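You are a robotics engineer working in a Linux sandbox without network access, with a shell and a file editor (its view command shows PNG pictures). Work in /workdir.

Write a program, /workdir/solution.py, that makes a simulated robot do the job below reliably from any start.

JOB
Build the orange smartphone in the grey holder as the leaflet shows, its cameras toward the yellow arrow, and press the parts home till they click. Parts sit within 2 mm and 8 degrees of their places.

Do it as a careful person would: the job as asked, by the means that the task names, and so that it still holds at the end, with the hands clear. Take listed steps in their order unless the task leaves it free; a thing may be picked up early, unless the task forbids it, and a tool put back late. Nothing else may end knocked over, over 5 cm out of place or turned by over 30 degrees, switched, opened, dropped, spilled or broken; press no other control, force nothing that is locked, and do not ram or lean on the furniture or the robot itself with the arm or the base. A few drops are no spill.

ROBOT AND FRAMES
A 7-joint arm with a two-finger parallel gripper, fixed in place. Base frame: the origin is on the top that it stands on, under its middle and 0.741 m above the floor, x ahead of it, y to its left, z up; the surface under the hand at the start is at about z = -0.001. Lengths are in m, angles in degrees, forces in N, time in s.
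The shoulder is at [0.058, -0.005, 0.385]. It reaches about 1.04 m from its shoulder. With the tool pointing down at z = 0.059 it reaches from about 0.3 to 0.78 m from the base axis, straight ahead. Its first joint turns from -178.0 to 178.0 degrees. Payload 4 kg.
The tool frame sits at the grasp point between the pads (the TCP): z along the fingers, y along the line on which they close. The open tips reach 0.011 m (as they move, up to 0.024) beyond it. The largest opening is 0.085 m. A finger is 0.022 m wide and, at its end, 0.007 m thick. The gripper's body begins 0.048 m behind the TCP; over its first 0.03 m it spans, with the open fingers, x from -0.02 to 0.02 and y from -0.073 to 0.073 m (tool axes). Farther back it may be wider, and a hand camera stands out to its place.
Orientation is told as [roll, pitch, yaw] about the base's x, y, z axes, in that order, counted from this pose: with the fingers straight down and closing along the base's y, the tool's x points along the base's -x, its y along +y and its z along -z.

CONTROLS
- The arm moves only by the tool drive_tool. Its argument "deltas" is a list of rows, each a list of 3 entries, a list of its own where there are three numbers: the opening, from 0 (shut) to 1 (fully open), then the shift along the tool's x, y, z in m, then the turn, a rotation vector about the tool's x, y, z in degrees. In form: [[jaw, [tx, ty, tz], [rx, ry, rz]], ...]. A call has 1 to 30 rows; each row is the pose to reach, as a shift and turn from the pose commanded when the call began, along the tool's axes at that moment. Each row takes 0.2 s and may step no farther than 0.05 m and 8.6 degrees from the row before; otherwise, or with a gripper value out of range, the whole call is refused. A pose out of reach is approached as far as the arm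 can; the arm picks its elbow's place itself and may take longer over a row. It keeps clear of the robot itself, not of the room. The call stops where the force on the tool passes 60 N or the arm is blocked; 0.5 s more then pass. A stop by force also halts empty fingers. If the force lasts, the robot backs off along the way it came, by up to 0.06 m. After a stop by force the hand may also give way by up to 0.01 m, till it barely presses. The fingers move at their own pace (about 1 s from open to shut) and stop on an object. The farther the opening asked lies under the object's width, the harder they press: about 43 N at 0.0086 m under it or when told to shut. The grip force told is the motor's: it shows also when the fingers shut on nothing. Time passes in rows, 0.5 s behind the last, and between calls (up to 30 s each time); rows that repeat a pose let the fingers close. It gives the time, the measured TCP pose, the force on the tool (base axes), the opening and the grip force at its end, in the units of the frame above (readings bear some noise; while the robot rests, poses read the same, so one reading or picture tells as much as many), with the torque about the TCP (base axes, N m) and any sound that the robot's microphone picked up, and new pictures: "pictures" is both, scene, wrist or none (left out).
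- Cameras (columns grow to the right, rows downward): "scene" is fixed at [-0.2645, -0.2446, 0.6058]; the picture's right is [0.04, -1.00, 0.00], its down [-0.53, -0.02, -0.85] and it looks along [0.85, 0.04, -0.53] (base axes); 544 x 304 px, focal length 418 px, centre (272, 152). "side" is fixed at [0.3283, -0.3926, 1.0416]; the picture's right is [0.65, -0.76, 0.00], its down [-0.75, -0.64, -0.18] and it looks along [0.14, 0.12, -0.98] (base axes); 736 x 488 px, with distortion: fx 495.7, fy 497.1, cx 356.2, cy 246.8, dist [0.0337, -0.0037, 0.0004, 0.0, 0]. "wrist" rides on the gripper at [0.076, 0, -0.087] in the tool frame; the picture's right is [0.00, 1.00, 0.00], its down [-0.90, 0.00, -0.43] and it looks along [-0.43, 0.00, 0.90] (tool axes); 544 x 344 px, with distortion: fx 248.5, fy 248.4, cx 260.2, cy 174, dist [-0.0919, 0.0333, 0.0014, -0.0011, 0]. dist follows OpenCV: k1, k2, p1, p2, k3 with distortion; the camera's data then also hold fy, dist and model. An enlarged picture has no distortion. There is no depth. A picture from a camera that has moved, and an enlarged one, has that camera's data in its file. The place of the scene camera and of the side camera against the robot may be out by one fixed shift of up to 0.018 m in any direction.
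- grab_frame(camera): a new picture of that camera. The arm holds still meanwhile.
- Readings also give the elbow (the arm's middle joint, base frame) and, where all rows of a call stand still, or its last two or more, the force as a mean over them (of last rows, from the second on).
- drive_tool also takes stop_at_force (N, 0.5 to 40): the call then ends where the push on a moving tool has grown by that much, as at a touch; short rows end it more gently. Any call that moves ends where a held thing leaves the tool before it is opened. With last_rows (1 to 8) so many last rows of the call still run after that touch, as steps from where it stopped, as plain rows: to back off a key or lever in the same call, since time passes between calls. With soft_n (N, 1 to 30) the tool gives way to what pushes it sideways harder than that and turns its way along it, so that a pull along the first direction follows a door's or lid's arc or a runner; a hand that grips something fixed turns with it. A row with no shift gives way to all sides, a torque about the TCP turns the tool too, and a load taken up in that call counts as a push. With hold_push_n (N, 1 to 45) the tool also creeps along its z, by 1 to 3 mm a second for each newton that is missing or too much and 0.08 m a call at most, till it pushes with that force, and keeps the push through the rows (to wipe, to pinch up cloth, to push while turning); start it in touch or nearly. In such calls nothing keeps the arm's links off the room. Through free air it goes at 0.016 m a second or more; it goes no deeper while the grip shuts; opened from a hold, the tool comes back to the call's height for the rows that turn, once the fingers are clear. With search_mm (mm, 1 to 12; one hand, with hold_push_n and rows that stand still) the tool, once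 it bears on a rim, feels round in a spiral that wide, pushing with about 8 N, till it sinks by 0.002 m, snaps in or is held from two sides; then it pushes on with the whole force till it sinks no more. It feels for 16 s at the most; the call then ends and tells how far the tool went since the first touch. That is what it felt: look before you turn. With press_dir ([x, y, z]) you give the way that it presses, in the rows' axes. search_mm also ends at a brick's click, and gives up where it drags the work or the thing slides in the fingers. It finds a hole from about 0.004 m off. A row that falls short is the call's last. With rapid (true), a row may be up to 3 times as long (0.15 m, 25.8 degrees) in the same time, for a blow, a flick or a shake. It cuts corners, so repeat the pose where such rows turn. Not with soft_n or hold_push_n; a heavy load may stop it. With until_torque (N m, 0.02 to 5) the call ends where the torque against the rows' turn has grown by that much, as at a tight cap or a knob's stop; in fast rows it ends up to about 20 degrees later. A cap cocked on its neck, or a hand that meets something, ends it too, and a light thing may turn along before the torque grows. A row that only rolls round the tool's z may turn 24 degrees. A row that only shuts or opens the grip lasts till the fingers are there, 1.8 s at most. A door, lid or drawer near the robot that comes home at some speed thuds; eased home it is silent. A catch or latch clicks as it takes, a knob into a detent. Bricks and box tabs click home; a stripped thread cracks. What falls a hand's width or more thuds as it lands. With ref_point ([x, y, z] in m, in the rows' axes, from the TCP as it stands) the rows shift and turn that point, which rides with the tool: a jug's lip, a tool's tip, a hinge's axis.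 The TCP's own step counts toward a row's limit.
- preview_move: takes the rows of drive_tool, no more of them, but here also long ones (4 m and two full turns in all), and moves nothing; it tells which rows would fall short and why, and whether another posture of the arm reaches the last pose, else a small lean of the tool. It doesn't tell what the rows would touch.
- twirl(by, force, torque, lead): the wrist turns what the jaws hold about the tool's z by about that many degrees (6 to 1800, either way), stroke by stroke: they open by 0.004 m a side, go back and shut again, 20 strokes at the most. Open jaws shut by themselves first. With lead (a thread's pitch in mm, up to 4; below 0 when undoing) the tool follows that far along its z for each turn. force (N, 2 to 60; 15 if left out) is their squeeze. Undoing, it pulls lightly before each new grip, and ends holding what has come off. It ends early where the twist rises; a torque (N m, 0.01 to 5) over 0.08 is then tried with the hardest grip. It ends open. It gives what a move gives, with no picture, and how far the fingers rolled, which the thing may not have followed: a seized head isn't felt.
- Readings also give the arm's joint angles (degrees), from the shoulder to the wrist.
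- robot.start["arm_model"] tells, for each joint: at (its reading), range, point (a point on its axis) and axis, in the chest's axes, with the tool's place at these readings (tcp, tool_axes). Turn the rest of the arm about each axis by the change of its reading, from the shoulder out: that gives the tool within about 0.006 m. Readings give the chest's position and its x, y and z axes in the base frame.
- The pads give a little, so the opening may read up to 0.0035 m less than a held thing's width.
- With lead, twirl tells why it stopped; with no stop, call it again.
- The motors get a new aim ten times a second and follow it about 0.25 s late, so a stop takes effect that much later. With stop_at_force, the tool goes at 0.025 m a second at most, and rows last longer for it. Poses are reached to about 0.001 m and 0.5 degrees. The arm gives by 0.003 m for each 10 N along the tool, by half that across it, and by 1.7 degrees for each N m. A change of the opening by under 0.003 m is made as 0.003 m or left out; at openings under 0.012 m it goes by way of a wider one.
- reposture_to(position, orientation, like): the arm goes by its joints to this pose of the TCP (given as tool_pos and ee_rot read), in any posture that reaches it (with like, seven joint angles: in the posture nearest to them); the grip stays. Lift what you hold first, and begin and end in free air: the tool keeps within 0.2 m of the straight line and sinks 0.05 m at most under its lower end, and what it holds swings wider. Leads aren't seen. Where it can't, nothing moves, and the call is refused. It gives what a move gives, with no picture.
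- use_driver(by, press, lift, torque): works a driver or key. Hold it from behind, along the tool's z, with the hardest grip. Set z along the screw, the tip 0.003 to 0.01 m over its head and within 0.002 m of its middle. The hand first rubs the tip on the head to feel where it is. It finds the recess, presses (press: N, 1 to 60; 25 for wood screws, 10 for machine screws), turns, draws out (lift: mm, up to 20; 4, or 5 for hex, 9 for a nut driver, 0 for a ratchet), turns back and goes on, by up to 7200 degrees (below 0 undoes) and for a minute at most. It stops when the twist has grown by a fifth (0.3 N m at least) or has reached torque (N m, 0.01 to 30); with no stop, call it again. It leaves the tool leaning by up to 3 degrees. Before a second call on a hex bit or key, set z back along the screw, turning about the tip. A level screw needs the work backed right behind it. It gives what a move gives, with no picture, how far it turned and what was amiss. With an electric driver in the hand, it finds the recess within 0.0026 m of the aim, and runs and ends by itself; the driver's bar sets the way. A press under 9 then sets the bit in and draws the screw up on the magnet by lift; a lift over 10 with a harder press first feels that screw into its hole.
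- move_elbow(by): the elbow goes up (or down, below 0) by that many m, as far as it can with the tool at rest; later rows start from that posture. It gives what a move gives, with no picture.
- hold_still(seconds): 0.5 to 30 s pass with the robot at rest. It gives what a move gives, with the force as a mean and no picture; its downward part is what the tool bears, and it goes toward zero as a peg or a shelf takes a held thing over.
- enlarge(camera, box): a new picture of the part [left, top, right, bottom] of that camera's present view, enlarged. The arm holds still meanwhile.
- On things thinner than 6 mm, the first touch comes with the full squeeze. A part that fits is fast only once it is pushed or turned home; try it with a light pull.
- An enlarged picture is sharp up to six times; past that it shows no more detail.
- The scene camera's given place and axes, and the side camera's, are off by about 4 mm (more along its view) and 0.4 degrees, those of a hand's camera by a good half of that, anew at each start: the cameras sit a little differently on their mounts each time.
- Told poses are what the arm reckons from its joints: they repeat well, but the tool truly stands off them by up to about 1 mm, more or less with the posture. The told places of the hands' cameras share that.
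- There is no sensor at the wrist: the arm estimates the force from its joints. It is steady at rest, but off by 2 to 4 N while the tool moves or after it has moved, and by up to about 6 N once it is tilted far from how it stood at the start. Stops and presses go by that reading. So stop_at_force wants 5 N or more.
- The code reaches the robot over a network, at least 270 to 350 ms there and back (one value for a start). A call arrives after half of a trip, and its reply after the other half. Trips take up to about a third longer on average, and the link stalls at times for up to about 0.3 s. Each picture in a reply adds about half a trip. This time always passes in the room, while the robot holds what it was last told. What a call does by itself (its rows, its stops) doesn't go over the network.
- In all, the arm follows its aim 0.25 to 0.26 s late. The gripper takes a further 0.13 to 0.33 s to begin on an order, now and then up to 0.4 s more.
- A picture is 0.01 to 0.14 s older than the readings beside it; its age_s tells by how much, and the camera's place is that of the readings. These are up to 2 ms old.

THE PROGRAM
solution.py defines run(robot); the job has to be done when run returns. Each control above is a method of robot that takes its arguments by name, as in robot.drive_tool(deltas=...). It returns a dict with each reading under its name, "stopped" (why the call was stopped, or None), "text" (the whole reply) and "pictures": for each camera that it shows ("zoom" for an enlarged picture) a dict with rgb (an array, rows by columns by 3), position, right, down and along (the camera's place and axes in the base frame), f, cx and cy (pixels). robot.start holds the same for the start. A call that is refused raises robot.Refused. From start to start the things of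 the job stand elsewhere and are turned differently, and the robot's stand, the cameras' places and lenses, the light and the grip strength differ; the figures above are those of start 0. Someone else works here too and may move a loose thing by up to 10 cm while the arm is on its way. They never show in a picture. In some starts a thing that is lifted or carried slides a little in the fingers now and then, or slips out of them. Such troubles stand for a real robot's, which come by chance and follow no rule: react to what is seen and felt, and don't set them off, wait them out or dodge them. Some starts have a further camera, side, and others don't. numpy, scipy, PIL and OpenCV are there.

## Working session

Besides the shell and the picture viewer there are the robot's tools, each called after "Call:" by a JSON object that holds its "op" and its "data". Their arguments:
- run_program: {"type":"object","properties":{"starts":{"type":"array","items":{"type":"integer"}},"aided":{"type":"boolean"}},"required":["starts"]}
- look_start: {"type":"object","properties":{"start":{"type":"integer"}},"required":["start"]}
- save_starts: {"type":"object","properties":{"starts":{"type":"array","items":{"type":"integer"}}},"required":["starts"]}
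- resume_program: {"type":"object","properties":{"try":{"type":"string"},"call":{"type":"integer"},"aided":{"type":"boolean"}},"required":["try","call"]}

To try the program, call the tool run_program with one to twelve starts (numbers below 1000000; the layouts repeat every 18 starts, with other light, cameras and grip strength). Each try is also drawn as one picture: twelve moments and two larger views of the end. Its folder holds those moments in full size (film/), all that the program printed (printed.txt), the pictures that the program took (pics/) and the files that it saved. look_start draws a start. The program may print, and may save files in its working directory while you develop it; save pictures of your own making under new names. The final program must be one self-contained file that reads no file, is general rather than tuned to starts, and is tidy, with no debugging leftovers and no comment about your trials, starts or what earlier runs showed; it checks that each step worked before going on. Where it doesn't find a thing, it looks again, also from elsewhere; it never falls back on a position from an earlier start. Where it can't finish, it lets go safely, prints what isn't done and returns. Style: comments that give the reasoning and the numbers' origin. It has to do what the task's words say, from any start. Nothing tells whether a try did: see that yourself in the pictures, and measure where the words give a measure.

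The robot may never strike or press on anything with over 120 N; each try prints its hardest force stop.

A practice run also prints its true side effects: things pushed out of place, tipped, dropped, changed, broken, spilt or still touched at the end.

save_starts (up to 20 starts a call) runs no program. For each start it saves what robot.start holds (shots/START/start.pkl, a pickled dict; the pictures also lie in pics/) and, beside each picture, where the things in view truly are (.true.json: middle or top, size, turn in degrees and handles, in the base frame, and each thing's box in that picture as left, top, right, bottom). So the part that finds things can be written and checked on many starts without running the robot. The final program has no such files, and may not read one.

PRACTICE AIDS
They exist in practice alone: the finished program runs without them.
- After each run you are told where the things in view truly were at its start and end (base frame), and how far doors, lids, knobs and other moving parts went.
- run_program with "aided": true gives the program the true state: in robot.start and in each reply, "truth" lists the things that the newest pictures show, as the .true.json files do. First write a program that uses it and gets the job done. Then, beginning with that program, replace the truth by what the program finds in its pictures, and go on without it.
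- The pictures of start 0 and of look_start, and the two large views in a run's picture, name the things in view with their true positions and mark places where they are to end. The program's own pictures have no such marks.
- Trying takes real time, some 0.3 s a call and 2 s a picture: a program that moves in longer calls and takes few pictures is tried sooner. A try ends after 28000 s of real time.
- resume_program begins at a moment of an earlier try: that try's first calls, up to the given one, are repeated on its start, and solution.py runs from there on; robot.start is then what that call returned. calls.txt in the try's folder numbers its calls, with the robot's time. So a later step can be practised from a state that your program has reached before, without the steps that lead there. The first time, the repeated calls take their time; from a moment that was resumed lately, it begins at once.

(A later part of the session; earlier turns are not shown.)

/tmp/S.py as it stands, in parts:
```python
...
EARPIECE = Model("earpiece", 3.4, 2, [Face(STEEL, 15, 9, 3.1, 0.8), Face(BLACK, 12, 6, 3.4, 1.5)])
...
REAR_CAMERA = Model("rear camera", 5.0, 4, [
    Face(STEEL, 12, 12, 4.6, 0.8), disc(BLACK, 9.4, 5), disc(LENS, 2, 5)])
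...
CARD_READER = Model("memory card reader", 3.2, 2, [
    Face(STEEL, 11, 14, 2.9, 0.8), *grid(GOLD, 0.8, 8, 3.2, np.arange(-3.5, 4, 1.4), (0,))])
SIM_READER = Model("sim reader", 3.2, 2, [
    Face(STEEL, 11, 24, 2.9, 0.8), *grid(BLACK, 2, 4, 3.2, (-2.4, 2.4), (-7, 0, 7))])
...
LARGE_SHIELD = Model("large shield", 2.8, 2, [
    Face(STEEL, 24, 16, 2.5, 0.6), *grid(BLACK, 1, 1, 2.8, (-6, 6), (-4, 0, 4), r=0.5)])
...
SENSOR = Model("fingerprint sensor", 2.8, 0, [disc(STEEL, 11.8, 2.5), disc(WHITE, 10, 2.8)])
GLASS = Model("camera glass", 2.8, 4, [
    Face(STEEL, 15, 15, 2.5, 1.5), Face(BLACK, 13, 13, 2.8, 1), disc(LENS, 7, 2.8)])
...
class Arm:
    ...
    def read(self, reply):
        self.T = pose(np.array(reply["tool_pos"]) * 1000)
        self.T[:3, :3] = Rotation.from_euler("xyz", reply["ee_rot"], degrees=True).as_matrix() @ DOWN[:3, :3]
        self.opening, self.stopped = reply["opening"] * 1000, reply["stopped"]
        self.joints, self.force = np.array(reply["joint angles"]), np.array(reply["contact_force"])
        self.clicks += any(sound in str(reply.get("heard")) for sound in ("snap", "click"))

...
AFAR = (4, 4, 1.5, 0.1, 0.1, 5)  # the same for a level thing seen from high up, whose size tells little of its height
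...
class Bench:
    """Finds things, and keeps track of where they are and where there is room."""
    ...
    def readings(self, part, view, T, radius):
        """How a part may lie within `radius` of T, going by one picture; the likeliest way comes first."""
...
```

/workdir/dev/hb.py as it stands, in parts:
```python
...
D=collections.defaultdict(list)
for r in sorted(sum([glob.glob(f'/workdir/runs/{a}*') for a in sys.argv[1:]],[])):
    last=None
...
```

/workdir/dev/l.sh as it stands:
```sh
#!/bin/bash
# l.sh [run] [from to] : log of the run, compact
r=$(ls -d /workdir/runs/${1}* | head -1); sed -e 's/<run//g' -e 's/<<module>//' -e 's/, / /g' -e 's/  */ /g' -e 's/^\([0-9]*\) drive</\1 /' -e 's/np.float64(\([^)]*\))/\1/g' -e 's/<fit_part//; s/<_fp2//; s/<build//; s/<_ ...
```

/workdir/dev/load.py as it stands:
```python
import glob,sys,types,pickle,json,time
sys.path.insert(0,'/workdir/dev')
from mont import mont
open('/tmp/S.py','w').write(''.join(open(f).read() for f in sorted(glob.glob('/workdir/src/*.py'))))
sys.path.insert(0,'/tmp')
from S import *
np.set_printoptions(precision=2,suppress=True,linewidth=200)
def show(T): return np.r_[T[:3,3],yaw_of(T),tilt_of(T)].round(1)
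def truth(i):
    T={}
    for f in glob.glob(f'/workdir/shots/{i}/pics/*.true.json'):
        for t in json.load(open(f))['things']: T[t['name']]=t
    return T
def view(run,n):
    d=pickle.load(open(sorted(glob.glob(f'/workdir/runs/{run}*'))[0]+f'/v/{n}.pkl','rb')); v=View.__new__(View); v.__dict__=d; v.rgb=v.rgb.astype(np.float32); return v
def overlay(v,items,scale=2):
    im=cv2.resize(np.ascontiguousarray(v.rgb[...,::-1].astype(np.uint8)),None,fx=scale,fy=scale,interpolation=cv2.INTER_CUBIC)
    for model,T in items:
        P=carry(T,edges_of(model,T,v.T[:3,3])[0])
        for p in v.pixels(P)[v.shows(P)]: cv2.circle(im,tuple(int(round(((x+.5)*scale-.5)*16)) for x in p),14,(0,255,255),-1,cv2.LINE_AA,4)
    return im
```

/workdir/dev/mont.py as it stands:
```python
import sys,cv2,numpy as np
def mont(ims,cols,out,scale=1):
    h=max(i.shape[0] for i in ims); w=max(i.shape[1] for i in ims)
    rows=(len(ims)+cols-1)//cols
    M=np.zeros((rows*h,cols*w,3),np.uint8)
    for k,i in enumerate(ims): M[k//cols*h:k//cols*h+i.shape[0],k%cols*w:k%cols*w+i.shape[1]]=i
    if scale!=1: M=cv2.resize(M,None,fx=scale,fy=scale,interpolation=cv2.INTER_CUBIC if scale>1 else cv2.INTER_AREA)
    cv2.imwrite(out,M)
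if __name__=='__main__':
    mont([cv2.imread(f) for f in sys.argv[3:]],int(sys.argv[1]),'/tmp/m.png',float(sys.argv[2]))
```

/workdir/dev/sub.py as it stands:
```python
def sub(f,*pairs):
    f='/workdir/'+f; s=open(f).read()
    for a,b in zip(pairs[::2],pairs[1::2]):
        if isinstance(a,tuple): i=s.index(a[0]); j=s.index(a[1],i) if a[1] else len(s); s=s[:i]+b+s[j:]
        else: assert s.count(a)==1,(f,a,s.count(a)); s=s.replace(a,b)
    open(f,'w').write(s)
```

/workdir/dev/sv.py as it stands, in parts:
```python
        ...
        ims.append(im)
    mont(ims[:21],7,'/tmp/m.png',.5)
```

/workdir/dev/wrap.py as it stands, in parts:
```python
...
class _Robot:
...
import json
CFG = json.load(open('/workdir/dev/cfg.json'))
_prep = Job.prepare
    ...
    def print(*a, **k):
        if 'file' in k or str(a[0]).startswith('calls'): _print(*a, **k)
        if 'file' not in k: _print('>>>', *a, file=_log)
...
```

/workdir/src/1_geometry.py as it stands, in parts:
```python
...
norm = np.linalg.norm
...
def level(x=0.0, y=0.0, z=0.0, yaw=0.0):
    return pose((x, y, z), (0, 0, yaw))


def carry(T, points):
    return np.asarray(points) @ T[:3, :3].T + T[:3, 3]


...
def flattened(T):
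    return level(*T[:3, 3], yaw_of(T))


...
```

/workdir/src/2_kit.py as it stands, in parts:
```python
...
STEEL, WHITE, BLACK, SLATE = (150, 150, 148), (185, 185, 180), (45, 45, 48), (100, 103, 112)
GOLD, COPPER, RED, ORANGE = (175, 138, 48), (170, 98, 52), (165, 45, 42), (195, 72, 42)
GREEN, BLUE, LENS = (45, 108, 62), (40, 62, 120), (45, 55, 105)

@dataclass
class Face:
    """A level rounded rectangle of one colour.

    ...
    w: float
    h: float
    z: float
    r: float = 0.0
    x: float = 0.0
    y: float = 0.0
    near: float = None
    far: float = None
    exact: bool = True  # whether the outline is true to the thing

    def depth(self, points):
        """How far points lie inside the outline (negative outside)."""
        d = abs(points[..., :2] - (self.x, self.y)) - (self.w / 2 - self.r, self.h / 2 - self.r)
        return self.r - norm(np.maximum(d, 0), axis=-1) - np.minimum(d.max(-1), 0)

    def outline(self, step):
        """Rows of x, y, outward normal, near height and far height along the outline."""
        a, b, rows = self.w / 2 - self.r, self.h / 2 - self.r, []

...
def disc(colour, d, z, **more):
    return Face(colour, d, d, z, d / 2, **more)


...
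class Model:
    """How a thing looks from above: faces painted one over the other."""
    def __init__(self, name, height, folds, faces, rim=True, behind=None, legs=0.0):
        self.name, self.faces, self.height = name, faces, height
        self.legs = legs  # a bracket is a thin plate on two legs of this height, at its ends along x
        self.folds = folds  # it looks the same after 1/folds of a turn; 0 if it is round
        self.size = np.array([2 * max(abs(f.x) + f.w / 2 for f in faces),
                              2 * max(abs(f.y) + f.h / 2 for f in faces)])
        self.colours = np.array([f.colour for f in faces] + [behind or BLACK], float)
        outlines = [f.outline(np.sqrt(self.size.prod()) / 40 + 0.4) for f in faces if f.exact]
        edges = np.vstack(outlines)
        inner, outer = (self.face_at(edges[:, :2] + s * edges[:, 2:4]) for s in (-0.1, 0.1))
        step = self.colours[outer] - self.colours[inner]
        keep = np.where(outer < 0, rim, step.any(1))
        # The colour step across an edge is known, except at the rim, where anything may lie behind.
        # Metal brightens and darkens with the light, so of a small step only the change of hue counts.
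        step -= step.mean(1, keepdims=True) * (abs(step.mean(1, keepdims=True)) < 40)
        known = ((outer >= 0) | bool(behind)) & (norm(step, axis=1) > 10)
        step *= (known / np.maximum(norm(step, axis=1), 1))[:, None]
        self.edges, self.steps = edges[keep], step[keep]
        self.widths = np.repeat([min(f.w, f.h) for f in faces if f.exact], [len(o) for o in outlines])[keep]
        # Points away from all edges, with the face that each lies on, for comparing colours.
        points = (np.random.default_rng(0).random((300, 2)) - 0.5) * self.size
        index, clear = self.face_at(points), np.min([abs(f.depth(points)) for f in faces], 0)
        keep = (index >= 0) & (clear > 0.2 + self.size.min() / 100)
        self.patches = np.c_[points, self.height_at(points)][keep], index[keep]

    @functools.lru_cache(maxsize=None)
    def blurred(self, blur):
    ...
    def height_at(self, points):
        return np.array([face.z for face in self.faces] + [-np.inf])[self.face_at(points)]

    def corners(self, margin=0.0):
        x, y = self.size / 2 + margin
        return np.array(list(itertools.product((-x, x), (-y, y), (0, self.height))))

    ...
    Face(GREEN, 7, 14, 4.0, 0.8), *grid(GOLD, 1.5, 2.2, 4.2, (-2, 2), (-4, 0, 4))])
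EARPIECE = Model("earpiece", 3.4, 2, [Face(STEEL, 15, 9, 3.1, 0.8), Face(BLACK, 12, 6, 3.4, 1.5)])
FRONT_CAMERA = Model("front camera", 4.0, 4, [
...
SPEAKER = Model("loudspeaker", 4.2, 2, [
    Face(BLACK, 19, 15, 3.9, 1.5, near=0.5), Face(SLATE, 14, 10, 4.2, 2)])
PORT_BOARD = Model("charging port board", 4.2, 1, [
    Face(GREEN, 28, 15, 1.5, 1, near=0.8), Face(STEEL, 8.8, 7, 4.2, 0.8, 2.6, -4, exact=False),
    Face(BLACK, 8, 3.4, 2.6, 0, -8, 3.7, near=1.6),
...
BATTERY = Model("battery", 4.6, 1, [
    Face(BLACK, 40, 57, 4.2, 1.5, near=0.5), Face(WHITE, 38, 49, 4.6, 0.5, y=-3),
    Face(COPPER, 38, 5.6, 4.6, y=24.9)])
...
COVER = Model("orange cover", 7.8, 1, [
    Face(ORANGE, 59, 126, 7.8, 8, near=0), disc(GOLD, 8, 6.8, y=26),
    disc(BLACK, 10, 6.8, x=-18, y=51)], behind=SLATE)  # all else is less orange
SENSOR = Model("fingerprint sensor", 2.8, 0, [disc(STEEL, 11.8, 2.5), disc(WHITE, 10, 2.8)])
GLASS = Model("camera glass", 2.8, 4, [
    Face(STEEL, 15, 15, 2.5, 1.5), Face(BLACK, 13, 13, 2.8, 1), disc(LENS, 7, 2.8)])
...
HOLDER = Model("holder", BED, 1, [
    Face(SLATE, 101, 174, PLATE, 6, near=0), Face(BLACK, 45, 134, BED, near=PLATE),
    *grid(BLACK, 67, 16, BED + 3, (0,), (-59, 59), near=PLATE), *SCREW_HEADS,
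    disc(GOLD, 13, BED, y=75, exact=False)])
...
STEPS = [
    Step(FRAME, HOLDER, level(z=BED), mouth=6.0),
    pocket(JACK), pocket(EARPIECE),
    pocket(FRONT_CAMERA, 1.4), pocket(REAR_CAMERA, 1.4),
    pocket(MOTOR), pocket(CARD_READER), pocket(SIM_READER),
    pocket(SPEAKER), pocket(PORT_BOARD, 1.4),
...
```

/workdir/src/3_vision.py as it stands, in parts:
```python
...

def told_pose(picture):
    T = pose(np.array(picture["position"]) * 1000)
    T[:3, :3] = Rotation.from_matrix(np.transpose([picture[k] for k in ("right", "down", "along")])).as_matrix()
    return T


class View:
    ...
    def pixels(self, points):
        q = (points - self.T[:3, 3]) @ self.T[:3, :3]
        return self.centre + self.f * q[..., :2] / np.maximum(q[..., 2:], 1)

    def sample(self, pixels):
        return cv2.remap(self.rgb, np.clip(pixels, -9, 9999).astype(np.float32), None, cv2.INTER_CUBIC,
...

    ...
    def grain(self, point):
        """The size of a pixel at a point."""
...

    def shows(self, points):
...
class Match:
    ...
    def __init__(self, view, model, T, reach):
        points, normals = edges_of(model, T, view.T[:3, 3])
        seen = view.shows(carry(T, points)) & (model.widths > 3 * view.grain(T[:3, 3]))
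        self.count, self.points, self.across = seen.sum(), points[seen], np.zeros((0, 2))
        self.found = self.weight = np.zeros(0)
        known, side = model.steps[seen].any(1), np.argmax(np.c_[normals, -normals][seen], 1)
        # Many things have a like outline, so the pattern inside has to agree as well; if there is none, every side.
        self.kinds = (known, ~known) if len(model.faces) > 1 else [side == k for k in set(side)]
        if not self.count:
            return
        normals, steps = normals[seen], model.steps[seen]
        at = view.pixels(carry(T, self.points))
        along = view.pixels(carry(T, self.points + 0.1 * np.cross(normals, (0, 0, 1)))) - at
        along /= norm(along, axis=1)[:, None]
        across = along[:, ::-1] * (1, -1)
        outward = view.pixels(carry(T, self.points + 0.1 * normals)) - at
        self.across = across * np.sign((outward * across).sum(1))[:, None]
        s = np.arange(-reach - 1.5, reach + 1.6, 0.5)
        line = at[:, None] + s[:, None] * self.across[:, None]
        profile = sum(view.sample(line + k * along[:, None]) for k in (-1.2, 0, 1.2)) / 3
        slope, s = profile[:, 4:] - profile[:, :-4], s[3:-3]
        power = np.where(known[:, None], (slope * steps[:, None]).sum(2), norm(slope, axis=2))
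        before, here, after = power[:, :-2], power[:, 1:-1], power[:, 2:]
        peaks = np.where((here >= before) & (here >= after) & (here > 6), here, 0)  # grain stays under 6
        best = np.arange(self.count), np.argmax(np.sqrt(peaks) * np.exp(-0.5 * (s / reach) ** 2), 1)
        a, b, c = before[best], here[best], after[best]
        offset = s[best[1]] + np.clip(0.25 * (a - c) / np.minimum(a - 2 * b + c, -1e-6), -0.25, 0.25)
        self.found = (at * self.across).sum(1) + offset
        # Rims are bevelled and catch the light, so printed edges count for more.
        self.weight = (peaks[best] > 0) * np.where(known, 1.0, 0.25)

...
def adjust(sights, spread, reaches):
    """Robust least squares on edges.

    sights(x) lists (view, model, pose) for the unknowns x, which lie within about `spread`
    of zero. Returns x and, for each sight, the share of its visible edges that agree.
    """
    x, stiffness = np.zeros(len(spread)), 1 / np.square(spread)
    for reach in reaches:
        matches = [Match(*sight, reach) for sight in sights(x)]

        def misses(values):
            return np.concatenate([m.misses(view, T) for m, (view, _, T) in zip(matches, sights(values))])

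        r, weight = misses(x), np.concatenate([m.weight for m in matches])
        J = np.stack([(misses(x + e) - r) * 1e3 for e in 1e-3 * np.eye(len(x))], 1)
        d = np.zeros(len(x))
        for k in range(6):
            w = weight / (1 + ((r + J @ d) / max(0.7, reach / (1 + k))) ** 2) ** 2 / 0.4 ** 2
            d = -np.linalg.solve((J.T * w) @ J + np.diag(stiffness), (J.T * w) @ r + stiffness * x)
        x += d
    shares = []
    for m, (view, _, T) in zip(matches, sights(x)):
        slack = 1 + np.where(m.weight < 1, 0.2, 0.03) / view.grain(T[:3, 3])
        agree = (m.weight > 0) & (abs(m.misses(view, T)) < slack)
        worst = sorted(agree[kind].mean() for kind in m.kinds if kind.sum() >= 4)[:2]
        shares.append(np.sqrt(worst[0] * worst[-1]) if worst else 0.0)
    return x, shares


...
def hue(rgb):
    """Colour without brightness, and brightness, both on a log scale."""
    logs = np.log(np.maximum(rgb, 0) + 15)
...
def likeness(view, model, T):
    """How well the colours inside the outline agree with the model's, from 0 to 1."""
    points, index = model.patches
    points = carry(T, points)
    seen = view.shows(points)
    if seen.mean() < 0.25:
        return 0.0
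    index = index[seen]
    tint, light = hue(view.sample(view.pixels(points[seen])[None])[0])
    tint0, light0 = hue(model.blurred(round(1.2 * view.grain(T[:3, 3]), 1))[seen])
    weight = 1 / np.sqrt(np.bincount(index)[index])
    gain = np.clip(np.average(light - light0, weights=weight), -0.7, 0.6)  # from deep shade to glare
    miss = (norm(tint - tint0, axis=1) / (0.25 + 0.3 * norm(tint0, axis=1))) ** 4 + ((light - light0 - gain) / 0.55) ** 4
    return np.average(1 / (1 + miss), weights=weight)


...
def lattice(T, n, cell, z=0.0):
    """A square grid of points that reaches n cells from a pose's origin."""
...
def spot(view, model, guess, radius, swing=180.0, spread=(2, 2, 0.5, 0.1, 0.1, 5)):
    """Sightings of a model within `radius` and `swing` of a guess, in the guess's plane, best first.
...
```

```bash
cd /workdir && cat > dev/w.sh <<'E'
#!/bin/bash
# w.sh run cols scale start:n ...   (n = call; the last picture at or before it; suffix r = raw)
rm -f /tmp/m.png
python3 - "$@" <<'P'
import sys,os,pickle,cv2,numpy as np
sys.path.insert(0,'/workdir/dev'); from mont import mont
ims=[]
for a in sys.argv[4:]:
    s,n=a.split(':'); r=f'/workdir/runs/{sys.argv[1]}_start{s}'; k=int(n.strip('r'))
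    while not os.path.exists(f'{r}/v/{k}.pkl'): k-=1
    f=f'{r}/v/{k}.jpg'
    im=cv2.imread(f) if os.path.exists(f) and 'r' not in n else np.ascontiguousarray(pickle.load(open(f'{r}/v/{k}.pkl','rb'))['rgb'][...,::-1])
    im[:24,:130]=0; cv2.putText(im,f'{s}:{k}',(4,20),0,.8,(255,255,255),2); ims.append(im)
mont(ims,int(sys.argv[2]),'/tmp/m.png',float(sys.argv[3]))
P
E
chmod +x dev/w.sh; dev/w.sh 032 3 .7 13:309 5:108 13:1486 13:1495 3:732 3:583 5:345 5:629 5:1547 9:208 9:842 3:307; for a in "13 295 309" "13 1478 1486" "3 728 732" "3 572 583" "5 335 345"; do set -- $a; dev/l.sh 032_start$1 $2 $3 | grep "readings\|grip<\|touch<\|plan" | cut -c1-150 | tail -5; done
```

```text
 # readings 297 [(0.59 0 [287.45 -113.53 14.4 -126.37 39.65]) (0.58 0 [285.46 -115.48 8.9 -80.14 38.79])]
 # RES plan fingerprint sensor 0 [285.64 -116.58 6.17 86.82 37.63] (w 11.8 yaw 180 shift 0.0 lean 0 foot 0 turn tip-25 doubts 0)
 # readings 302 [(0.77 0 [285.53 -118.48 4.18 86.79 36.4])]
308 grip<g<pick<thin 1 t 555.4 [285.7 -119.0 31.0] [0.0 1.1 -101.4] F [-1.0 0.0 3.7] o 15.2 19.3 
309 grip<g<pick<thin 1 t 556.9 [285.5 -118.7 35.4] [0.0 0.9 -101.4] F [-1.2 0.8 16.3] o 4.5 29.8 
 # readings 1481 [(0.99 0 [296.89 311.68 -7.6 -125.67 0.76]) (0.99 0 [296.89 311.67 -7.62 -125.67 0.78])]
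 # RES plan vibration motor 0 [297.48 312.52 -5.54 -125.67 0.0] (w 9.9 yaw 0 shift 0.0 lean 0 foot 0 turn 0 doubts 0)
1483 touch<pick<thin 22 {stop_at_force: 6.0} t 3337.5 [297.5 313.0 20.1] [-0.1 0.0 -125.4] F [0.0 -0.6 1.1] o 14.7 0.1 row 6y 
1485 grip<g<pick<thin 1 t 3341.5 [297.6 312.9 20.2] [0.4 0.1 -125.4] F [1.0 -0.2 -0.1] o 11.5 0.0 
1486 grip<g<pick<thin 1 t 3343.2 [298.0 313.2 21.3] [0.4 0.2 -125.4] F [0.7 -0.8 2.7] o 0.0 31.3 
 # RES plan memory card reader 3 [318.57 -270.16 -7.61 -91.12 0.0] (w 13.4 yaw -90 shift -8.1 lean 0 foot 0 turn tip55 doubts 0)
 # readings 730 [(0.42 3 [330.35 -269.67 -9.15 -91.09 0.0]) (0.41 3 [328.37 -269.93 -9.37 -91.06 0.0])]
 # RES plan memory card reader 3 [330.73 -269.68 -8.24 88.9 0.0] (w 13.4 yaw -90 shift -8.1 lean 0 foot 0 turn tip55 doubts 0)
 # readings 732 [(0.71 3 [319.74 -269.96 -9.21 88.82 0.0]) (0.68 3 [319.23 -269.97 -8.14 88.84 0.0])]
 # RES plan memory card reader 3 [319.33 -269.94 -8.24 -91.2 0.0] (w 13.4 yaw -90 shift -8.1 lean 0 foot 0 turn tip55 doubts 0)
 # readings 578 [(0.89 0 [316.28 421.16 -9.39 -172.31 2.2]) (0.56 0 [320.19 421.28 -1.05 -169.33 10.09])]
 # RES plan charging port board 1 [316.8 421.21 -8.24 -172.21 0.0] (w 15.0 yaw 0 shift -2.8 lean 0 foot 0 turn tip0 doubts 0)
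580 touch<pick<_run 22 {stop_at_force: 6.0} t 1540.6 [319.0 422.2 15.5] [0.1 -0.1 -172.1] F [0.3 1.4 0.4] o 20.0 0.1 row 10 
582 grip<pick<_run 1 t 1544.5 [320.3 422.0 15.6] [0.1 -0.1 -172.6] F [0.3 0.0 0.1] o 16.8 0.3 
583 grip<pick<_run 1 t 1546.1 [320.4 423.4 18.6] [0.0 -0.1 -172.6] F [-0.4 1.3 4.9] o 6.0 0.1 
 # readings 340 [(0.75 1 [270.78 182.62 3.35 153.82 2.13]) (0.75 1 [270.78 182.62 3.34 153.81 2.13])]
 # RES plan wide bracket 1 [270.93 182.94 3.61 154.13 0.0] (w 53.2 yaw 90 shift 0.0 lean 0 foot 0 turn tip0 doubts 0)
342 touch<pick<_run 22 {stop_at_force: 6.0} t 706.8 [271.1 182.8 15.8] [0.1 0.2 -115.9] F [0.9 -1.1 2.7] o 58.5 0.2 row 16 
344 grip<pick<_run 1 t 710.5 [270.8 182.9 24.1] [0.2 0.2 -115.9] F [0.9 -0.9 0.4] o 54.4 0.0 
345 grip<pick<_run 1 t 712.2 [270.7 182.9 24.1] [0.2 0.2 -115.9] F [0.9 -0.9 0.5] o 44.4 0.0 
```

View /tmp/m.png

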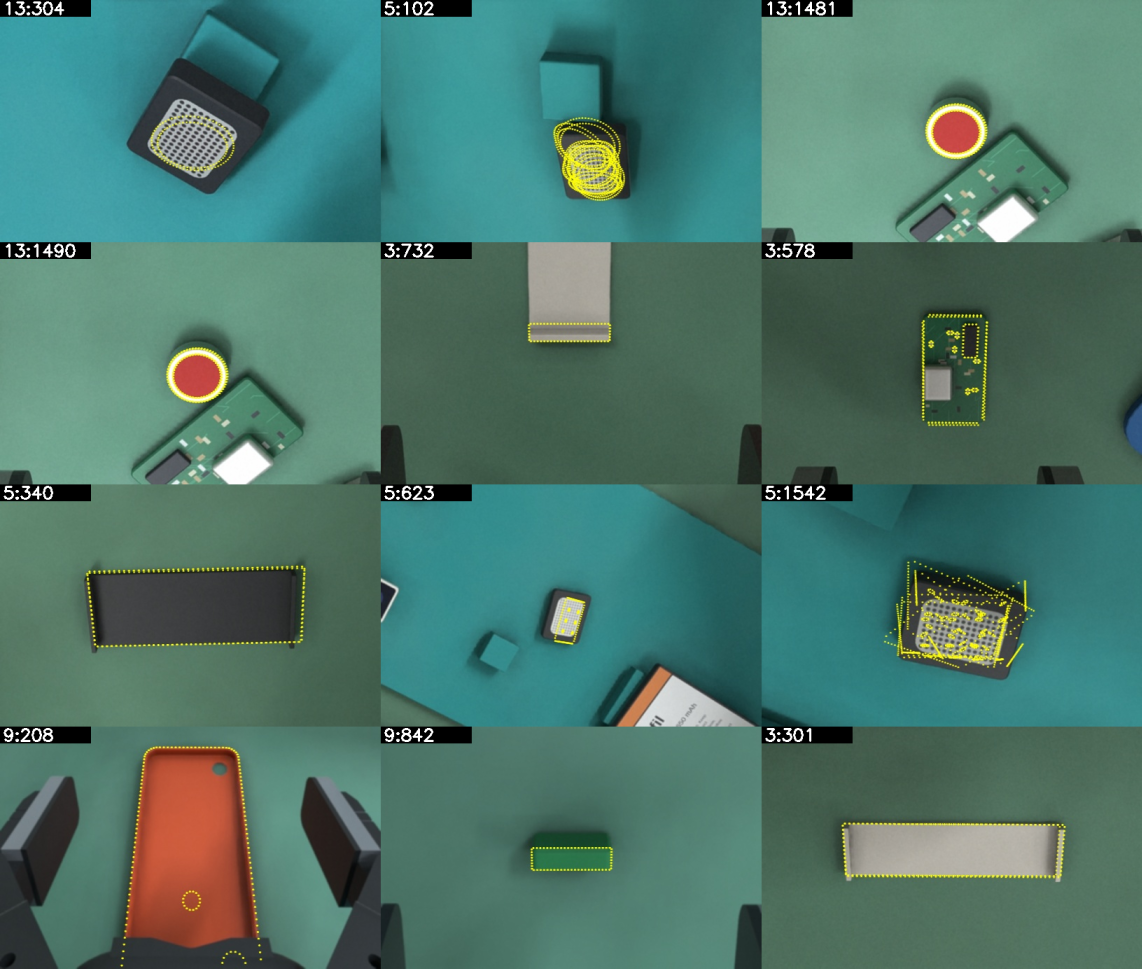

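```bash
cd /workdir/dev && cat > conf.py <<'E'
# survey confusion: conf.py RUN start... : for every survey picture, true and false scores of each part
from load import *
import re,collections
from multiprocessing import Pool
cv2.setNumThreads(1)
KEY={'frame':'frame','headphone jack':'jack','earpiece':'earpiece','front camera':'front camera','rear camera':'rear camera','vibration motor':'motor','memory card reader':'card reader','sim reader':'sim reader','loudspeaker':'loudspeaker','charging port board':'charging','main board':'main board','large shield':'large shield','small shield':'small shield','battery':'battery','wide bracket':'wide board','narrow bracket':'narrow antenna','orange cover':'orange phone cover','fingerprint sensor':'finger','camera glass':'glass'}
def truths(s):
    T=truth(s); out={}
    for st in STEPS:
        for n,t in T.items():
            if KEY[st.part.name] in n: out[st.part.name]=level(t['centre'][0]*1000,t['centre'][1]*1000,t['foot_top_z'][0]*1000,t['yaw'])
    B=out['battery']; out.setdefault('camera glass',B@level(-10,130)); out.setdefault('fingerprint sensor',B@level(38,130))
    out.setdefault('vibration motor',out['frame']@level(-74,0))
    return out
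def work(a):
    run,s=a; tr=truths(s); R=collections.defaultdict(lambda:([],[],[]))
    for l in open(f'/workdir/runs/{run}_start{s}/log.txt'):
        m=re.match(r'(\d+) look<_look2<(tiles<)?survey',l)
        if not m: continue
        v=view(f'{run}_start{s}',m[1]); z=tr['battery'][2,3]
        for st in STEPS:
            p=st.part
            if p.size.max()>30: continue
            for n,T in tr.items():
                if v.shows(carry(T,p.corners(2))).all() and n not in('frame','orange cover','battery'):
                    S=spot(v,p,flattened(T),10,spread=AFAR); sc=round(S[0].score*100) if S else 0
                    if n==p.name: R[p.name][0 if m[2] else 1].append(sc)
                    elif sc>45: R[p.name][2].append(f'{n[:5]}{sc}{"" if m[2] else "z"}')
    return dict(R)
if __name__=='__main__':
    Rs=Pool(2).map(work,[(sys.argv[1],int(s)) for s in sys.argv[2:]])
    for st in STEPS:
        n=st.part.name
        if n in Rs[0]: print(n[:12],'tile',[sorted(R[n][0])[-2:] for R in Rs if n in R],'zoom',[sorted(R[n][1])[-1:] for R in Rs if n in R],'false',*sorted(sum([R[n][2] for R in Rs if n in R],[]),key=lambda x:-int(x[5:7]))[:6])
E
time python3 conf.py 032 3 5 9 13 7
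```

```text
headphone ja tile [[58, 71], [88, 90], [78, 83], [90, 92], [71]] zoom [[96], [], [92], [], [97]] false
earpiece tile [[100, 100], [99, 100], [97, 97], [99, 99], [99, 99]] zoom [[100], [99], [98], [97], [100]] false main 77 louds71 main 66 louds65 louds65 louds63
front camera tile [[83, 84], [54, 86], [69, 78], [82, 86], [78, 79]] zoom [[95], [], [92], [], [92]] false
rear camera tile [[96, 98], [99, 99], [69, 94], [97, 97], [95, 96]] zoom [[], [99], [], [98], [98]] false main 80 memor58 sim r56 memor53 memor50 sim r50
vibration mo tile [[99, 99], [97, 97], [58, 78], [98, 98], [95, 97]] zoom [[], [], [95], [99], []] false
memory card  tile [[99, 100], [98, 99], [93, 94], [99, 99], [95, 96]] zoom [[], [], [81], [], []] false louds89 louds89 louds88 louds88 louds88 louds88
sim reader tile [[98, 99], [99, 100], [98, 98], [98, 99], [99, 100]] zoom [[], [], [99], [], []] false large84 narro84 narro82 large77 large77 large76
loudspeaker tile [[93, 97], [97, 97], [90, 91], [92, 93], [95, 96]] zoom [[98], [99], [97], [99], [99]] false large51 sim r49 sim r49 sim r47 sim r46
charging por tile [[96, 96], [96, 96], [87, 89], [94, 95], [82, 94]] zoom [[], [92], [], [89], []] false
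large shield tile [[100, 100], [100, 100], [98, 98], [100, 100], [99, 100]] zoom [[], [], [], [], [100]] false narro81 main 80 sim r73 wide 72 sim r72 wide 71
small shield tile [[97, 98], [95, 97], [93, 95], [96, 98], [89, 96]] zoom [[], [], [], [], [98]] false
fingerprint  tile [[53, 55], [100, 100], [52, 53], [99, 99], [85, 86]] zoom [[100], [], [53], [], [99]] false louds94z louds93z louds92 louds91 louds91z louds91z
camera glass tile [[92, 93], [90, 90], [64, 73], [73, 89], [73, 98]] zoom [[], [], [80], [83], [98]] false main 48 main 46
real	3m22.352s
user	5m52.131s
sys	0m0.451s
```

```bash
cd /workdir/dev && cat > crops.py <<'E'
# crops.py "part name" runs... : rectified crops of examine views
from load import *
import re
def cases(runs,name=None):
    for r in sorted(sum([glob.glob(f'/workdir/runs/{a}*') for a in runs],[])):
        for l in open(r+'/log.txt'):
            if (m:=re.match(r'\s*# fit examine (.*?) \[(\d+)\] \[(.*?)\].*share (\S+)',l)) and name in (None,m[1]):
                x=eval(m[3]); yield r.split('/')[-1],int(m[2]),m[1],level(*x[:4]),float(m[4])
if __name__=='__main__':
    ims=[];seen={}
    for r,n,name,T,sh in cases(sys.argv[2:],sys.argv[1]):
        if seen.get(r,0)>=2: continue
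        seen[r]=seen.get(r,0)+1
        try: v=view(r,n)
        except Exception: continue
        p=[s.part for s in STEPS if s.part.name==name][0]
        im=np.clip(v.sample(v.pixels(lattice(T,80,p.size.max()/125,p.height))),0,255).astype(np.uint8)[...,::-1].copy()
        cv2.putText(im,f'{r[1:3]}/{r[9:]}:{n}',(2,12),0,.4,(0,255,255),1); ims.append(im)
    mont(ims,7,'/tmp/m.png',1)
E
python3 crops.py "fingerprint sensor" 024 025 026 027 028 029 03
```

```text
(no output)
```

View /tmp/m.png

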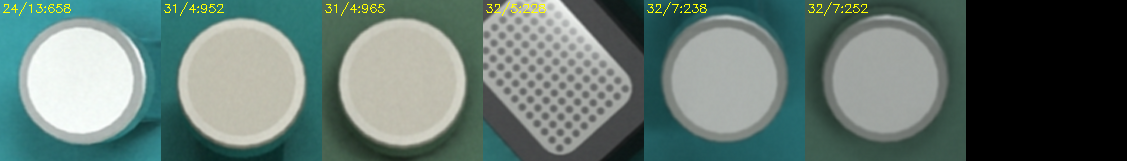

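```bash
cd /workdir && cp -r src /tmp/src_before && python3 - <<'E'
exec(open('dev/sub.py').read())
sub('src/2_kit.py',
'''    exact: bool = True  # whether the outline is true to the thing
''','''    exact: bool = True  # whether the outline is true to the thing
    even: bool = True  # whether it is free of print and mesh
''',
'self.edges, self.steps = edges[keep], step[keep]','self.edges, self.steps, self.on_rim = edges[keep], step[keep], outer[keep] < 0',
'''        self.patches = np.c_[points, self.height_at(points)][keep], index[keep]
''','''        self.patches = np.c_[points, self.height_at(points)][keep], index[keep]
        self.even_within = (clear * np.array([face.even for face in faces])[index])[keep]
''',
'Face(BLACK, 12, 6, 3.4, 1.5)','Face(BLACK, 12, 6, 3.4, 1.5)',
'Face(SLATE, 14, 10, 4.2, 2)','Face(SLATE, 14, 10, 4.2, 2, even=False)',
'Face(GREEN, 28, 15, 1.5, 1, near=0.8)','Face(GREEN, 28, 15, 1.5, 1, near=0.8, even=False)',
'Face(WHITE, 38, 49, 4.6, 0.5, y=-3)','Face(WHITE, 38, 49, 4.6, 0.5, y=-3, even=False)',
'disc(WHITE, 10, 2.8)])\n','''disc(WHITE, 10, 2.8, exact=False)])
# In some light the sensor's steel is as bright as its white face. Only the edge between them tells its top from its back.
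SENSOR_FACE = Model("sensor's face", 2.8, 0, [disc(STEEL, 11.8, 2.5), disc(WHITE, 10, 2.8)], rim=False)
''')
sub('src/3_vision.py',
'self.found = self.weight = np.zeros(0)','self.found = self.weight = self.skew = np.zeros(0)',
'''        self.kinds = (known, ~known) if len(model.faces) > 1 else [side == k for k in set(side)]''',
'''        self.kinds = [side == k for k in set(side)] if model.on_rim.all() else (model.on_rim[seen], ~model.on_rim[seen])''',
'''        profile = sum(view.sample(line + k * along[:, None]) for k in (-1.2, 0, 1.2)) / 3
''','''        left, middle, right = (view.sample(line + k * along[:, None]) for k in (-1.2, 0, 1.2))
        profile = (left + middle + right) / 3
''',
'''        # Rims are bevelled''','''        self.skew = norm((right - left)[:, 3:-3][best], axis=1) / np.maximum(norm(slope[:, 1:-1][best], axis=1), 6)
        # Rims are bevelled''',
'agree = (m.weight > 0) & (abs','agree = (m.weight > 0) & (m.skew < SKEW) & (abs',
'''    return np.average(1 / (1 + miss), weights=weight)
''','''    # A plain face is equally bright all over.
    plain = model.even_within[seen] > 0.3 + 2 * view.grain(T[:3, 3])
    uneven = [abs(v - np.median(v)) > EVEN for v in (light[plain & (index == k)] for k in set(index[plain]))]
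    return np.average(1 / (1 + miss), weights=weight) * (1 - sum(map(np.sum, uneven)) / (plain.sum() + 10))
''','''def told_pose''','''SKEW, EVEN = 0.6, 0.2
def told_pose''')
E
cd dev; cat > reg.py <<'E'
# regression of logged sightings: reg.py runs...
from load import *
import re,collections
from multiprocessing import Pool
cv2.setNumThreads(1)
M={s.part.name:s.part for s in STEPS}; M['holder']=HOLDER
def work(r):
    out=[]; who={}
    for l in open(r+'/log.txt'):
        if m:=re.match(r'(\d+) look<_look2<(\w+)',l): who[int(m[1])]=m[2]
        m=re.match(r"\s*# spot (.*?) (\d+) \[\(([\d.]+), '\[(.*?)\]",l)
        e=re.match(r'\s*# fit examine (.*?) \[(\d+)\] \[(.*?)\].*share (\S+)',l)
        if q:=re.match(r"\s*# readings \d+ \[\(([\d.]+), (\d)",l): last=float(q[1]),int(q[2])
        if m and m[1] in M: name,n,old,x=m[1],int(m[2]),float(m[3]),eval(m[4]); sh=M[name]
        elif e: name,n,old,x=e[1],int(e[2]),last[0],eval(e[3]); sh=M[name]
        else: continue
        if old<.45 or e and (last[1] or old<.8): continue
        v=view(r.split('/')[-1],n); S=spot(v,sh,level(*x[:4]),4,3,(2,2,.01,.5,.5,2))
        out.append((name,who[n],round(old*100),round(S[0].score*100) if S else 0,r[-11:].replace('_start','/')[-6:],n))
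    return out
if __name__=='__main__':
    R=sum(Pool(2).map(work,sorted(sum([glob.glob(f'/workdir/runs/{a}*') for a in sys.argv[1:]],[])),1),[])
    for name in M:
        print(name[:9],end=': ')
        for w in sorted({r[1] for r in R}):
            x=sorted([r for r in R if r[:2]==(name,w)],key=lambda r:r[3])
            if x: print(f'{w[:4]} n{len(x)} {np.median([r[2] for r in x]):.0f}>{np.median([r[3] for r in x]):.0f} min {x[0][2]}>{x[0][3]}'+(f'@{x[0][4]}:{x[0][5]}' if x[0][3]<60 else ''),end=' | ')
        print()
E
time python3 reg.py 029 030 031 032; python3 conf.py 032 3 9
```

```text
headphone ja tile [[51, 62], [70, 76]] zoom [[76], [83]] false
earpiece tile [[100, 100], [97, 97]] zoom [[100], [98]] false louds54 louds51 louds51 main 51 louds47 main 46
front camera tile [[83, 84], [69, 76]] zoom [[90], [91]] false
rear camera tile [[96, 98], [69, 94]] zoom [[], []] false main 73
vibration mo tile [[99, 99], [58, 78]] zoom [[], [95]] false
memory card  tile [[99, 100], [93, 94]] zoom [[], [77]] false louds73 louds72 louds72 louds72 louds69 louds68
sim reader tile [[82, 87], [73, 94]] zoom [[], [99]] false large71 large65 large62 main 60 large60 main 53
loudspeaker tile [[91, 95], [87, 88]] zoom [[98], [97]] false
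charging por tile [[78, 82], [76, 77]] zoom [[], []] false
large shield tile [[100, 100], [98, 98]] zoom [[], []] false wide 68 wide 66 main 50 main 49 sim r49 wide 46
small shield tile [[95, 98], [91, 91]] zoom [[], []] false
fingerprint  tile [[100, 100], [99, 99]] zoom [[100], [99]] false memor74 louds61 sim r53 memor52 front51 sim r50
camera glass tile [[92, 93], [58, 71]] zoom [[], [80]] falsemultiprocessing.pool.RemoteTraceback: 
"""
Traceback (most recent call last):
  File "/workdir/dev/reg.py", line 15, in work
    elif e: name,n,old,x=e[1],int(e[2]),last[0],eval(e[3]); sh=M[name]
                                        ^^^^
UnboundLocalError: cannot access local variable 'last' where it is not associated with a value
"""

The above exception was the direct cause of the following exception:

Traceback (most recent call last):
  File "/workdir/dev/reg.py", line 22, in <module>
    R=sum(Pool(2).map(work,sorted(sum([glob.glob(f'/workdir/runs/{a}*') for a in sys.argv[1:]],[])),1),[])
          ~~~~~~~~~~~^^^^^^^^^^^^^^^^^^^^^^^^^^^^^^^^^^^^^^^^^^^^^^^^^^^^^^^^^^^^^^^^^^^^^^^^^^^^^^^^^
UnboundLocalError: cannot access local variable 'last' where it is not associated with a value

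real	0m9.265s
user	0m13.825s
sys	0m0.329s
```

```bash
cd /workdir && python3 - <<'E'
exec(open('dev/sub.py').read())
sub('src/3_vision.py',
'''np.maximum(norm(slope[:, 1:-1][best], axis=1), 6)
''','''np.maximum(norm(slope[:, 1:-1][best], axis=1), 6)
        self.skew *= np.minimum(model.widths[seen] / view.grain(T[:3, 3]) / 10, 1)  # small shapes look rounded
''')
sub('dev/reg.py','''r"\\s*# readings \\d+ \\[\\(([\\d.]+), (\\d)"''','''r"\\s*# readings \\d+ \\[\\(([\\d.]+), (\\d),"''','out=[]; who={}','out=[]; who={}; last=(0,0)')
E
cd dev; time python3 reg.py 029 030 031 032
```

```text
frame: exam n87 90>80 min 83>52@030/12:13 | look n6 76>68 min 75>55@/029/8:88 | plac n25 72>54 min 69>52@/029/2:77 | thin n15 89>71 min 60>51@/032/7:1505 | 
headphone: exam n5 99>98 min 98>97 | look n2 84>81 min 71>64 | plac n1 80>77 min 80>77 | 
earpiece: exam n24 98>86 min 97>73 | look n1 95>62 min 95>62 | plac n6 94>88 min 74>69 | thin n16 94>92 min 93>85 | 
front cam: exam n6 99>88 min 99>87 | look n1 92>81 min 92>81 | plac n3 87>48 min 81>43@/031/4:234 | 
rear came: exam n5 98>80 min 85>68 | look n1 89>70 min 89>70 | plac n2 76>31 min 75>28@/031/4:263 | 
vibration: exam n45 99>99 min 99>99 | look n1 96>100 min 96>100 | plac n2 79>74 min 79>72 | thin n11 71>46 min 59>36@032/13:1559 | 
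memory ca: exam n17 98>99 min 96>96 | look n1 99>99 min 99>99 | plac n5 93>86 min 90>79 | thin n15 78>66 min 54>53@/032/7:1182 | 
sim reade: exam n24 100>100 min 98>98 | thin n16 98>78 min 96>66 | 
loudspeak: exam n6 96>96 min 91>91 | look n1 90>87 min 90>87 | plac n2 76>52 min 68>41@/031/4:464 | 
charging : exam n33 90>87 min 89>81 | look n1 94>93 min 94>93 | plac n4 71>72 min 71>71 | thin n9 60>59 min 48>34@/032/7:881 | 
main boar: exam n17 84>73 min 81>70 | thin n15 60>44 min 55>40@032/13:833 | 
large shi: exam n18 100>100 min 94>94 | thin n16 80>72 min 64>42@032/13:706 | 
small shi: exam n32 100>100 min 99>99 | thin n16 84>77 min 85>54@032/13:568 | 
battery: exam n6 92>92 min 85>85 | look n1 55>46 min 55>46@/031/4:668 | plac n1 81>75 min 81>75 | 
wide brac: exam n31 91>91 min 82>56@/029/4:70 | look n6 96>92 min 73>75 | plac n19 85>63 min 71>37@/029/2:120 | 
narrow br: exam n5 99>99 min 96>95 | 
orange co: exam n43 86>72 min 59>42@/029/2:186 | look n5 90>77 min 79>47@/031/4:859 | plac n16 71>54 min 57>28@/031/4:854 | 
fingerpri: exam n11 100>100 min 90>0@/032/5:228 | look n3 98>100 min 86>99 | plac n1 76>39 min 76>39@/031/4:991 | thin n7 50>45 min 48>38@/032/7:360 | 
camera gl: exam n24 91>90 min 84>79 | look n2 61>61 min 61>61 | plac n1 61>55 min 61>55@/031/4:1026 | thin n14 76>72 min 51>47@/032/7:135 | 
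holder: prep n17 77>51 min 69>45@/032/7:22 | 
real	0m9.792s
user	0m16.023s
sys	0m0.229s
```

```bash
cd /workdir/dev; cat > close.py <<'E'
from load import *
import S as SS
from crops import cases
from multiprocessing import Pool
cv2.setNumThreads(1)
M={s.part.name:s.part for s in STEPS}
C={}
for c in cases(['031','032']):
    if c[4]>.9: C.setdefault(c[2],{}).setdefault(c[0],c)
CS=[c for n in C for c in list(C[n].values())[:3 if n=='loudspeaker' else 1] if M[n].size.max()<55]
def work(a):
    (r,n,name,T,sh),par=a; SS.__dict__.update(par)
    v=view(r,n); b=Bench(None,None); b.table=T[2,3]-10.8; b.at[HOLDER]=level(-999); out=[]
    for p in (EARPIECE,REAR_CAMERA,CARD_READER,SIM_READER,LARGE_SHIELD,SENSOR,GLASS,M[name]):
        R=b.readings(p,v,T,12)
        for up in (1,0):
            s=[x for x in R if (x.shape is p)==up]
            if s: out.append((round(s[0].score*100),p.name[:5],name[:5],([p]+p.overturned).index(s[0].shape)))
    return sorted(set(out))
if __name__=='__main__':
  for par in eval(sys.argv[1]):
    R=sum(Pool(2).map(work,[(c,par) for c in CS],1),[])
    print(par,'\n true',*[f'{r[1]}{r[0]}' for r in sorted(R) if r[1]==r[2] and not r[3]][:8],'\n false',*[f'{r[1]}/{r[2]}{r[0]}' for r in sorted(R)[::-1] if r[1]!=r[2] and not r[3]][:12],'\n plain',*[f'{r[1]}{r[3]}/{r[2]}{r[0]}' for r in sorted(R)[::-1] if r[3]][:12])
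E
time python3 close.py "[dict(SKEW=9,EVEN=9),dict(SKEW=9,EVEN=.2),dict(SKEW=.6,EVEN=9),dict(SKEW=.8,EVEN=.25)]"
```

```text
{'SKEW': 9, 'EVEN': 9} 
 true main 81 charg90 louds91 wide 92 earpi96 louds96 camer98 rear 98 
 false finge/louds83 finge/louds80 finge/earpi70 sim r/louds60 large/louds60 finge/charg58 large/louds57 earpi/louds57 rear /louds55 rear /louds52 earpi/louds51 sim r/louds44 
 plain narro1/narro77 earpi1/louds76 memor1/louds75 earpi1/louds75 memor1/louds73 rear 2/louds72 rear 2/louds66 finge2/memor61 rear 1/sim r57 memor2/earpi57 camer1/louds57 camer1/louds56
{'SKEW': 9, 'EVEN': 0.2} 
 true main 70 rear 80 earpi85 front87 charg88 wide 90 louds91 louds96 
 false finge/louds65 finge/charg64 finge/louds62 sim r/louds46 rear /louds46 finge/earpi46 large/louds45 large/louds42 large/earpi42 earpi/main 41 
 plain narro1/narro73 finge2/memor61 memor1/louds57 earpi1/louds56 memor1/louds55 earpi1/louds54 rear 2/louds52 finge2/sim r52 finge2/louds52 rear 2/louds48 finge2/earpi47 rear 1/sim r45
Still running in the background as job /tmp/bash_jobs.1000/2f8ae8bae67e (pid 7913).
```

```bash
tail -8 /tmp/bash_jobs.1000/2f8ae8bae67e/stdout; cd /workdir/dev; cat > /tmp/a.py <<'E'
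from load import *
from crops import cases
M={s.part.name:s.part for s in STEPS}; ims=[]; seen={}
for r,n,name,T,sh in cases(['030','031','032']):
    if name in('frame','main board','rear camera','earpiece','front camera','orange cover','camera glass') and sh>.9 and seen.setdefault(name,(r,n))==(r,n):
        v=view(r,n); p=M[name]; cell=p.size.max()/230
        im=np.clip(v.sample(v.pixels(lattice(T,125,cell,p.height))),0,255).astype(np.uint8)[...,::-1].copy()
        pts,idx=p.patches; light=hue(v.sample(v.pixels(carry(T,pts))[None])[0])[1]; plain=(p.even_within>.3+2*v.grain(T[:3,3]))&v.shows(carry(T,pts))
        for k in set(idx[plain]):
            s=plain&(idx==k)
            for q,l in zip(pts[s],light[s]-np.median(light[s])): cv2.circle(im,tuple((q[:2]/cell+125).astype(int).tolist()),2,(0,0,255) if abs(l)>.2 else (0,255,0),-1)
        ims.append(im)
mont(ims,4,'/tmp/m.png',1)
E
python3 - < /tmp/a.py
```

```text
{'SKEW': 0.6, 'EVEN': 9} 
 true main 80 charg89 louds91 wide 92 earpi96 louds96 camer98 rear 98 
 false finge/earpi45 finge/louds42 large/louds41 
 plain narro1/narro73 memor1/louds65 memor1/louds65 earpi1/louds45 earpi1/louds45 rear 1/sim r44 memor1/sim r43 finge2/sim r42 earpi1/memor42
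{'SKEW': 0.8, 'EVEN': 0.25} 
 true main 74 rear 80 charg87 earpi87 front88 louds91 wide 92 louds96 
 false finge/earpi43 
 plain narro1/narro71 memor1/louds49 memor1/louds48 finge2/sim r42 earpi1/memor42 earpi1/louds40
```

View /tmp/m.png

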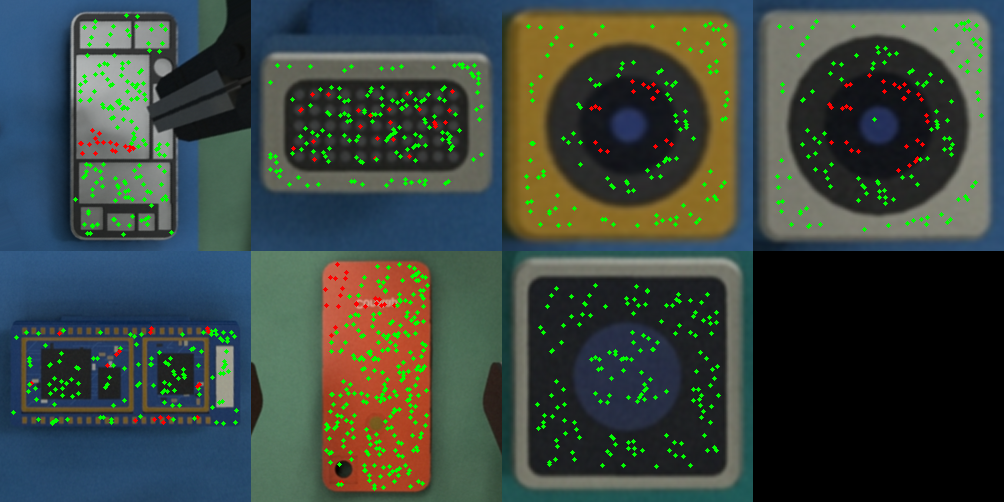

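```bash
cd /workdir && python3 - <<'E'
exec(open('dev/sub.py').read())
s=open('src/2_kit.py').read().replace(', even=False','').replace('    even: bool = True  # whether it is free of print and mesh\n','').replace('        self.even_within = (clear * np.array([face.even for face in faces])[index])[keep]\n',''); open('src/2_kit.py','w').write(s)
sub('src/2_kit.py','''near=0), disc(GOLD, 8, 6.8, y=26),
    disc(BLACK, 10, 6.8, x=-18, y=51)], behind=SLATE)''','''near=0), disc(BLACK, 10, 6.8, x=-18, y=51)], behind=SLATE)''')
sub('src/3_vision.py',('    # A plain face is equally','\n\n@dataclass'),'    return np.average(1 / (1 + miss), weights=weight)\n','SKEW, EVEN = 0.6, 0.2','SKEW = 0.6')
E
cd dev; python3 reg.py 029 030 031 032 | sed 's/exam n[0-9]* //; s/ n[0-9]* / /g'
```

```text
frame: 90>89 min 71>69 | look 76>77 min 75>75 | plac 72>70 min 69>67 | thin 89>87 min 60>57@/032/7:1505 | 
headphone: 99>98 min 98>97 | look 84>81 min 71>64 | plac 80>77 min 80>77 | 
earpiece: 98>98 min 96>96 | look 95>95 min 95>95 | plac 94>93 min 74>74 | thin 94>94 min 95>92 | 
front cam: 99>99 min 98>98 | look 92>92 min 92>92 | plac 87>87 min 81>83 | 
rear came: 98>98 min 85>85 | look 89>89 min 89>89 | plac 76>73 min 75>70 | 
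vibration: 99>99 min 99>99 | look 96>100 min 96>100 | plac 79>74 min 79>72 | thin 71>64 min 59>54@032/13:1559 | 
memory ca: 98>99 min 96>96 | look 99>99 min 99>99 | plac 93>93 min 90>86 | thin 78>72 min 54>54@/032/7:1182 | 
sim reade: 100>100 min 98>98 | thin 98>98 min 88>88 | 
loudspeak: 96>96 min 91>91 | look 90>87 min 90>87 | plac 76>70 min 68>61 | 
charging : 90>89 min 85>84 | look 94>93 min 94>93 | plac 71>72 min 71>71 | thin 60>59 min 49>38@/032/7:856 | 
main boar: 84>84 min 80>79 | thin 60>60 min 55>55@032/13:817 | 
large shi: 100>100 min 94>94 | thin 80>79 min 64>64 | 
small shi: 100>100 min 99>99 | thin 84>84 min 82>81 | 
battery: 92>93 min 85>85 | look 55>46 min 55>46@/031/4:668 | plac 81>80 min 81>80 | 
wide brac: 91>94 min 86>61 | look 96>94 min 73>75 | plac 85>84 min 71>68 | 
narrow br: 99>99 min 96>95 | 
orange co: 86>72 min 88>22@/029/8:141 | look 90>90 min 79>53@/031/4:859 | plac 71>54 min 58>47@/031/4:842 | 
fingerpri: 100>100 min 90>0@/032/5:228 | look 98>100 min 86>99 | plac 76>59 min 76>59@/031/4:991 | thin 50>46 min 48>38@/032/7:360 | 
camera gl: 91>90 min 83>83 | look 61>61 min 61>61 | plac 61>55 min 61>55@/031/4:1026 | thin 76>73 min 51>48@/032/7:135 | 
holder: prep 77>69 min 74>61 | 
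```

```bash
cd /workdir && sed -i 's|s,n=a.split(.:.); r=f./workdir/runs/{sys.argv\[1\]}_start{s}.;|*R,s,n=a.split(":"); r=f"/workdir/runs/{(R or sys.argv[1:])[0]}_start{s}";|' dev/w.sh && dev/w.sh 032 3 .7 029:8:141 029:2:186 031:4:859 031:4:842 7:360 7:856 031:4:668 7:839 13:934
```

```text
(no output)
```

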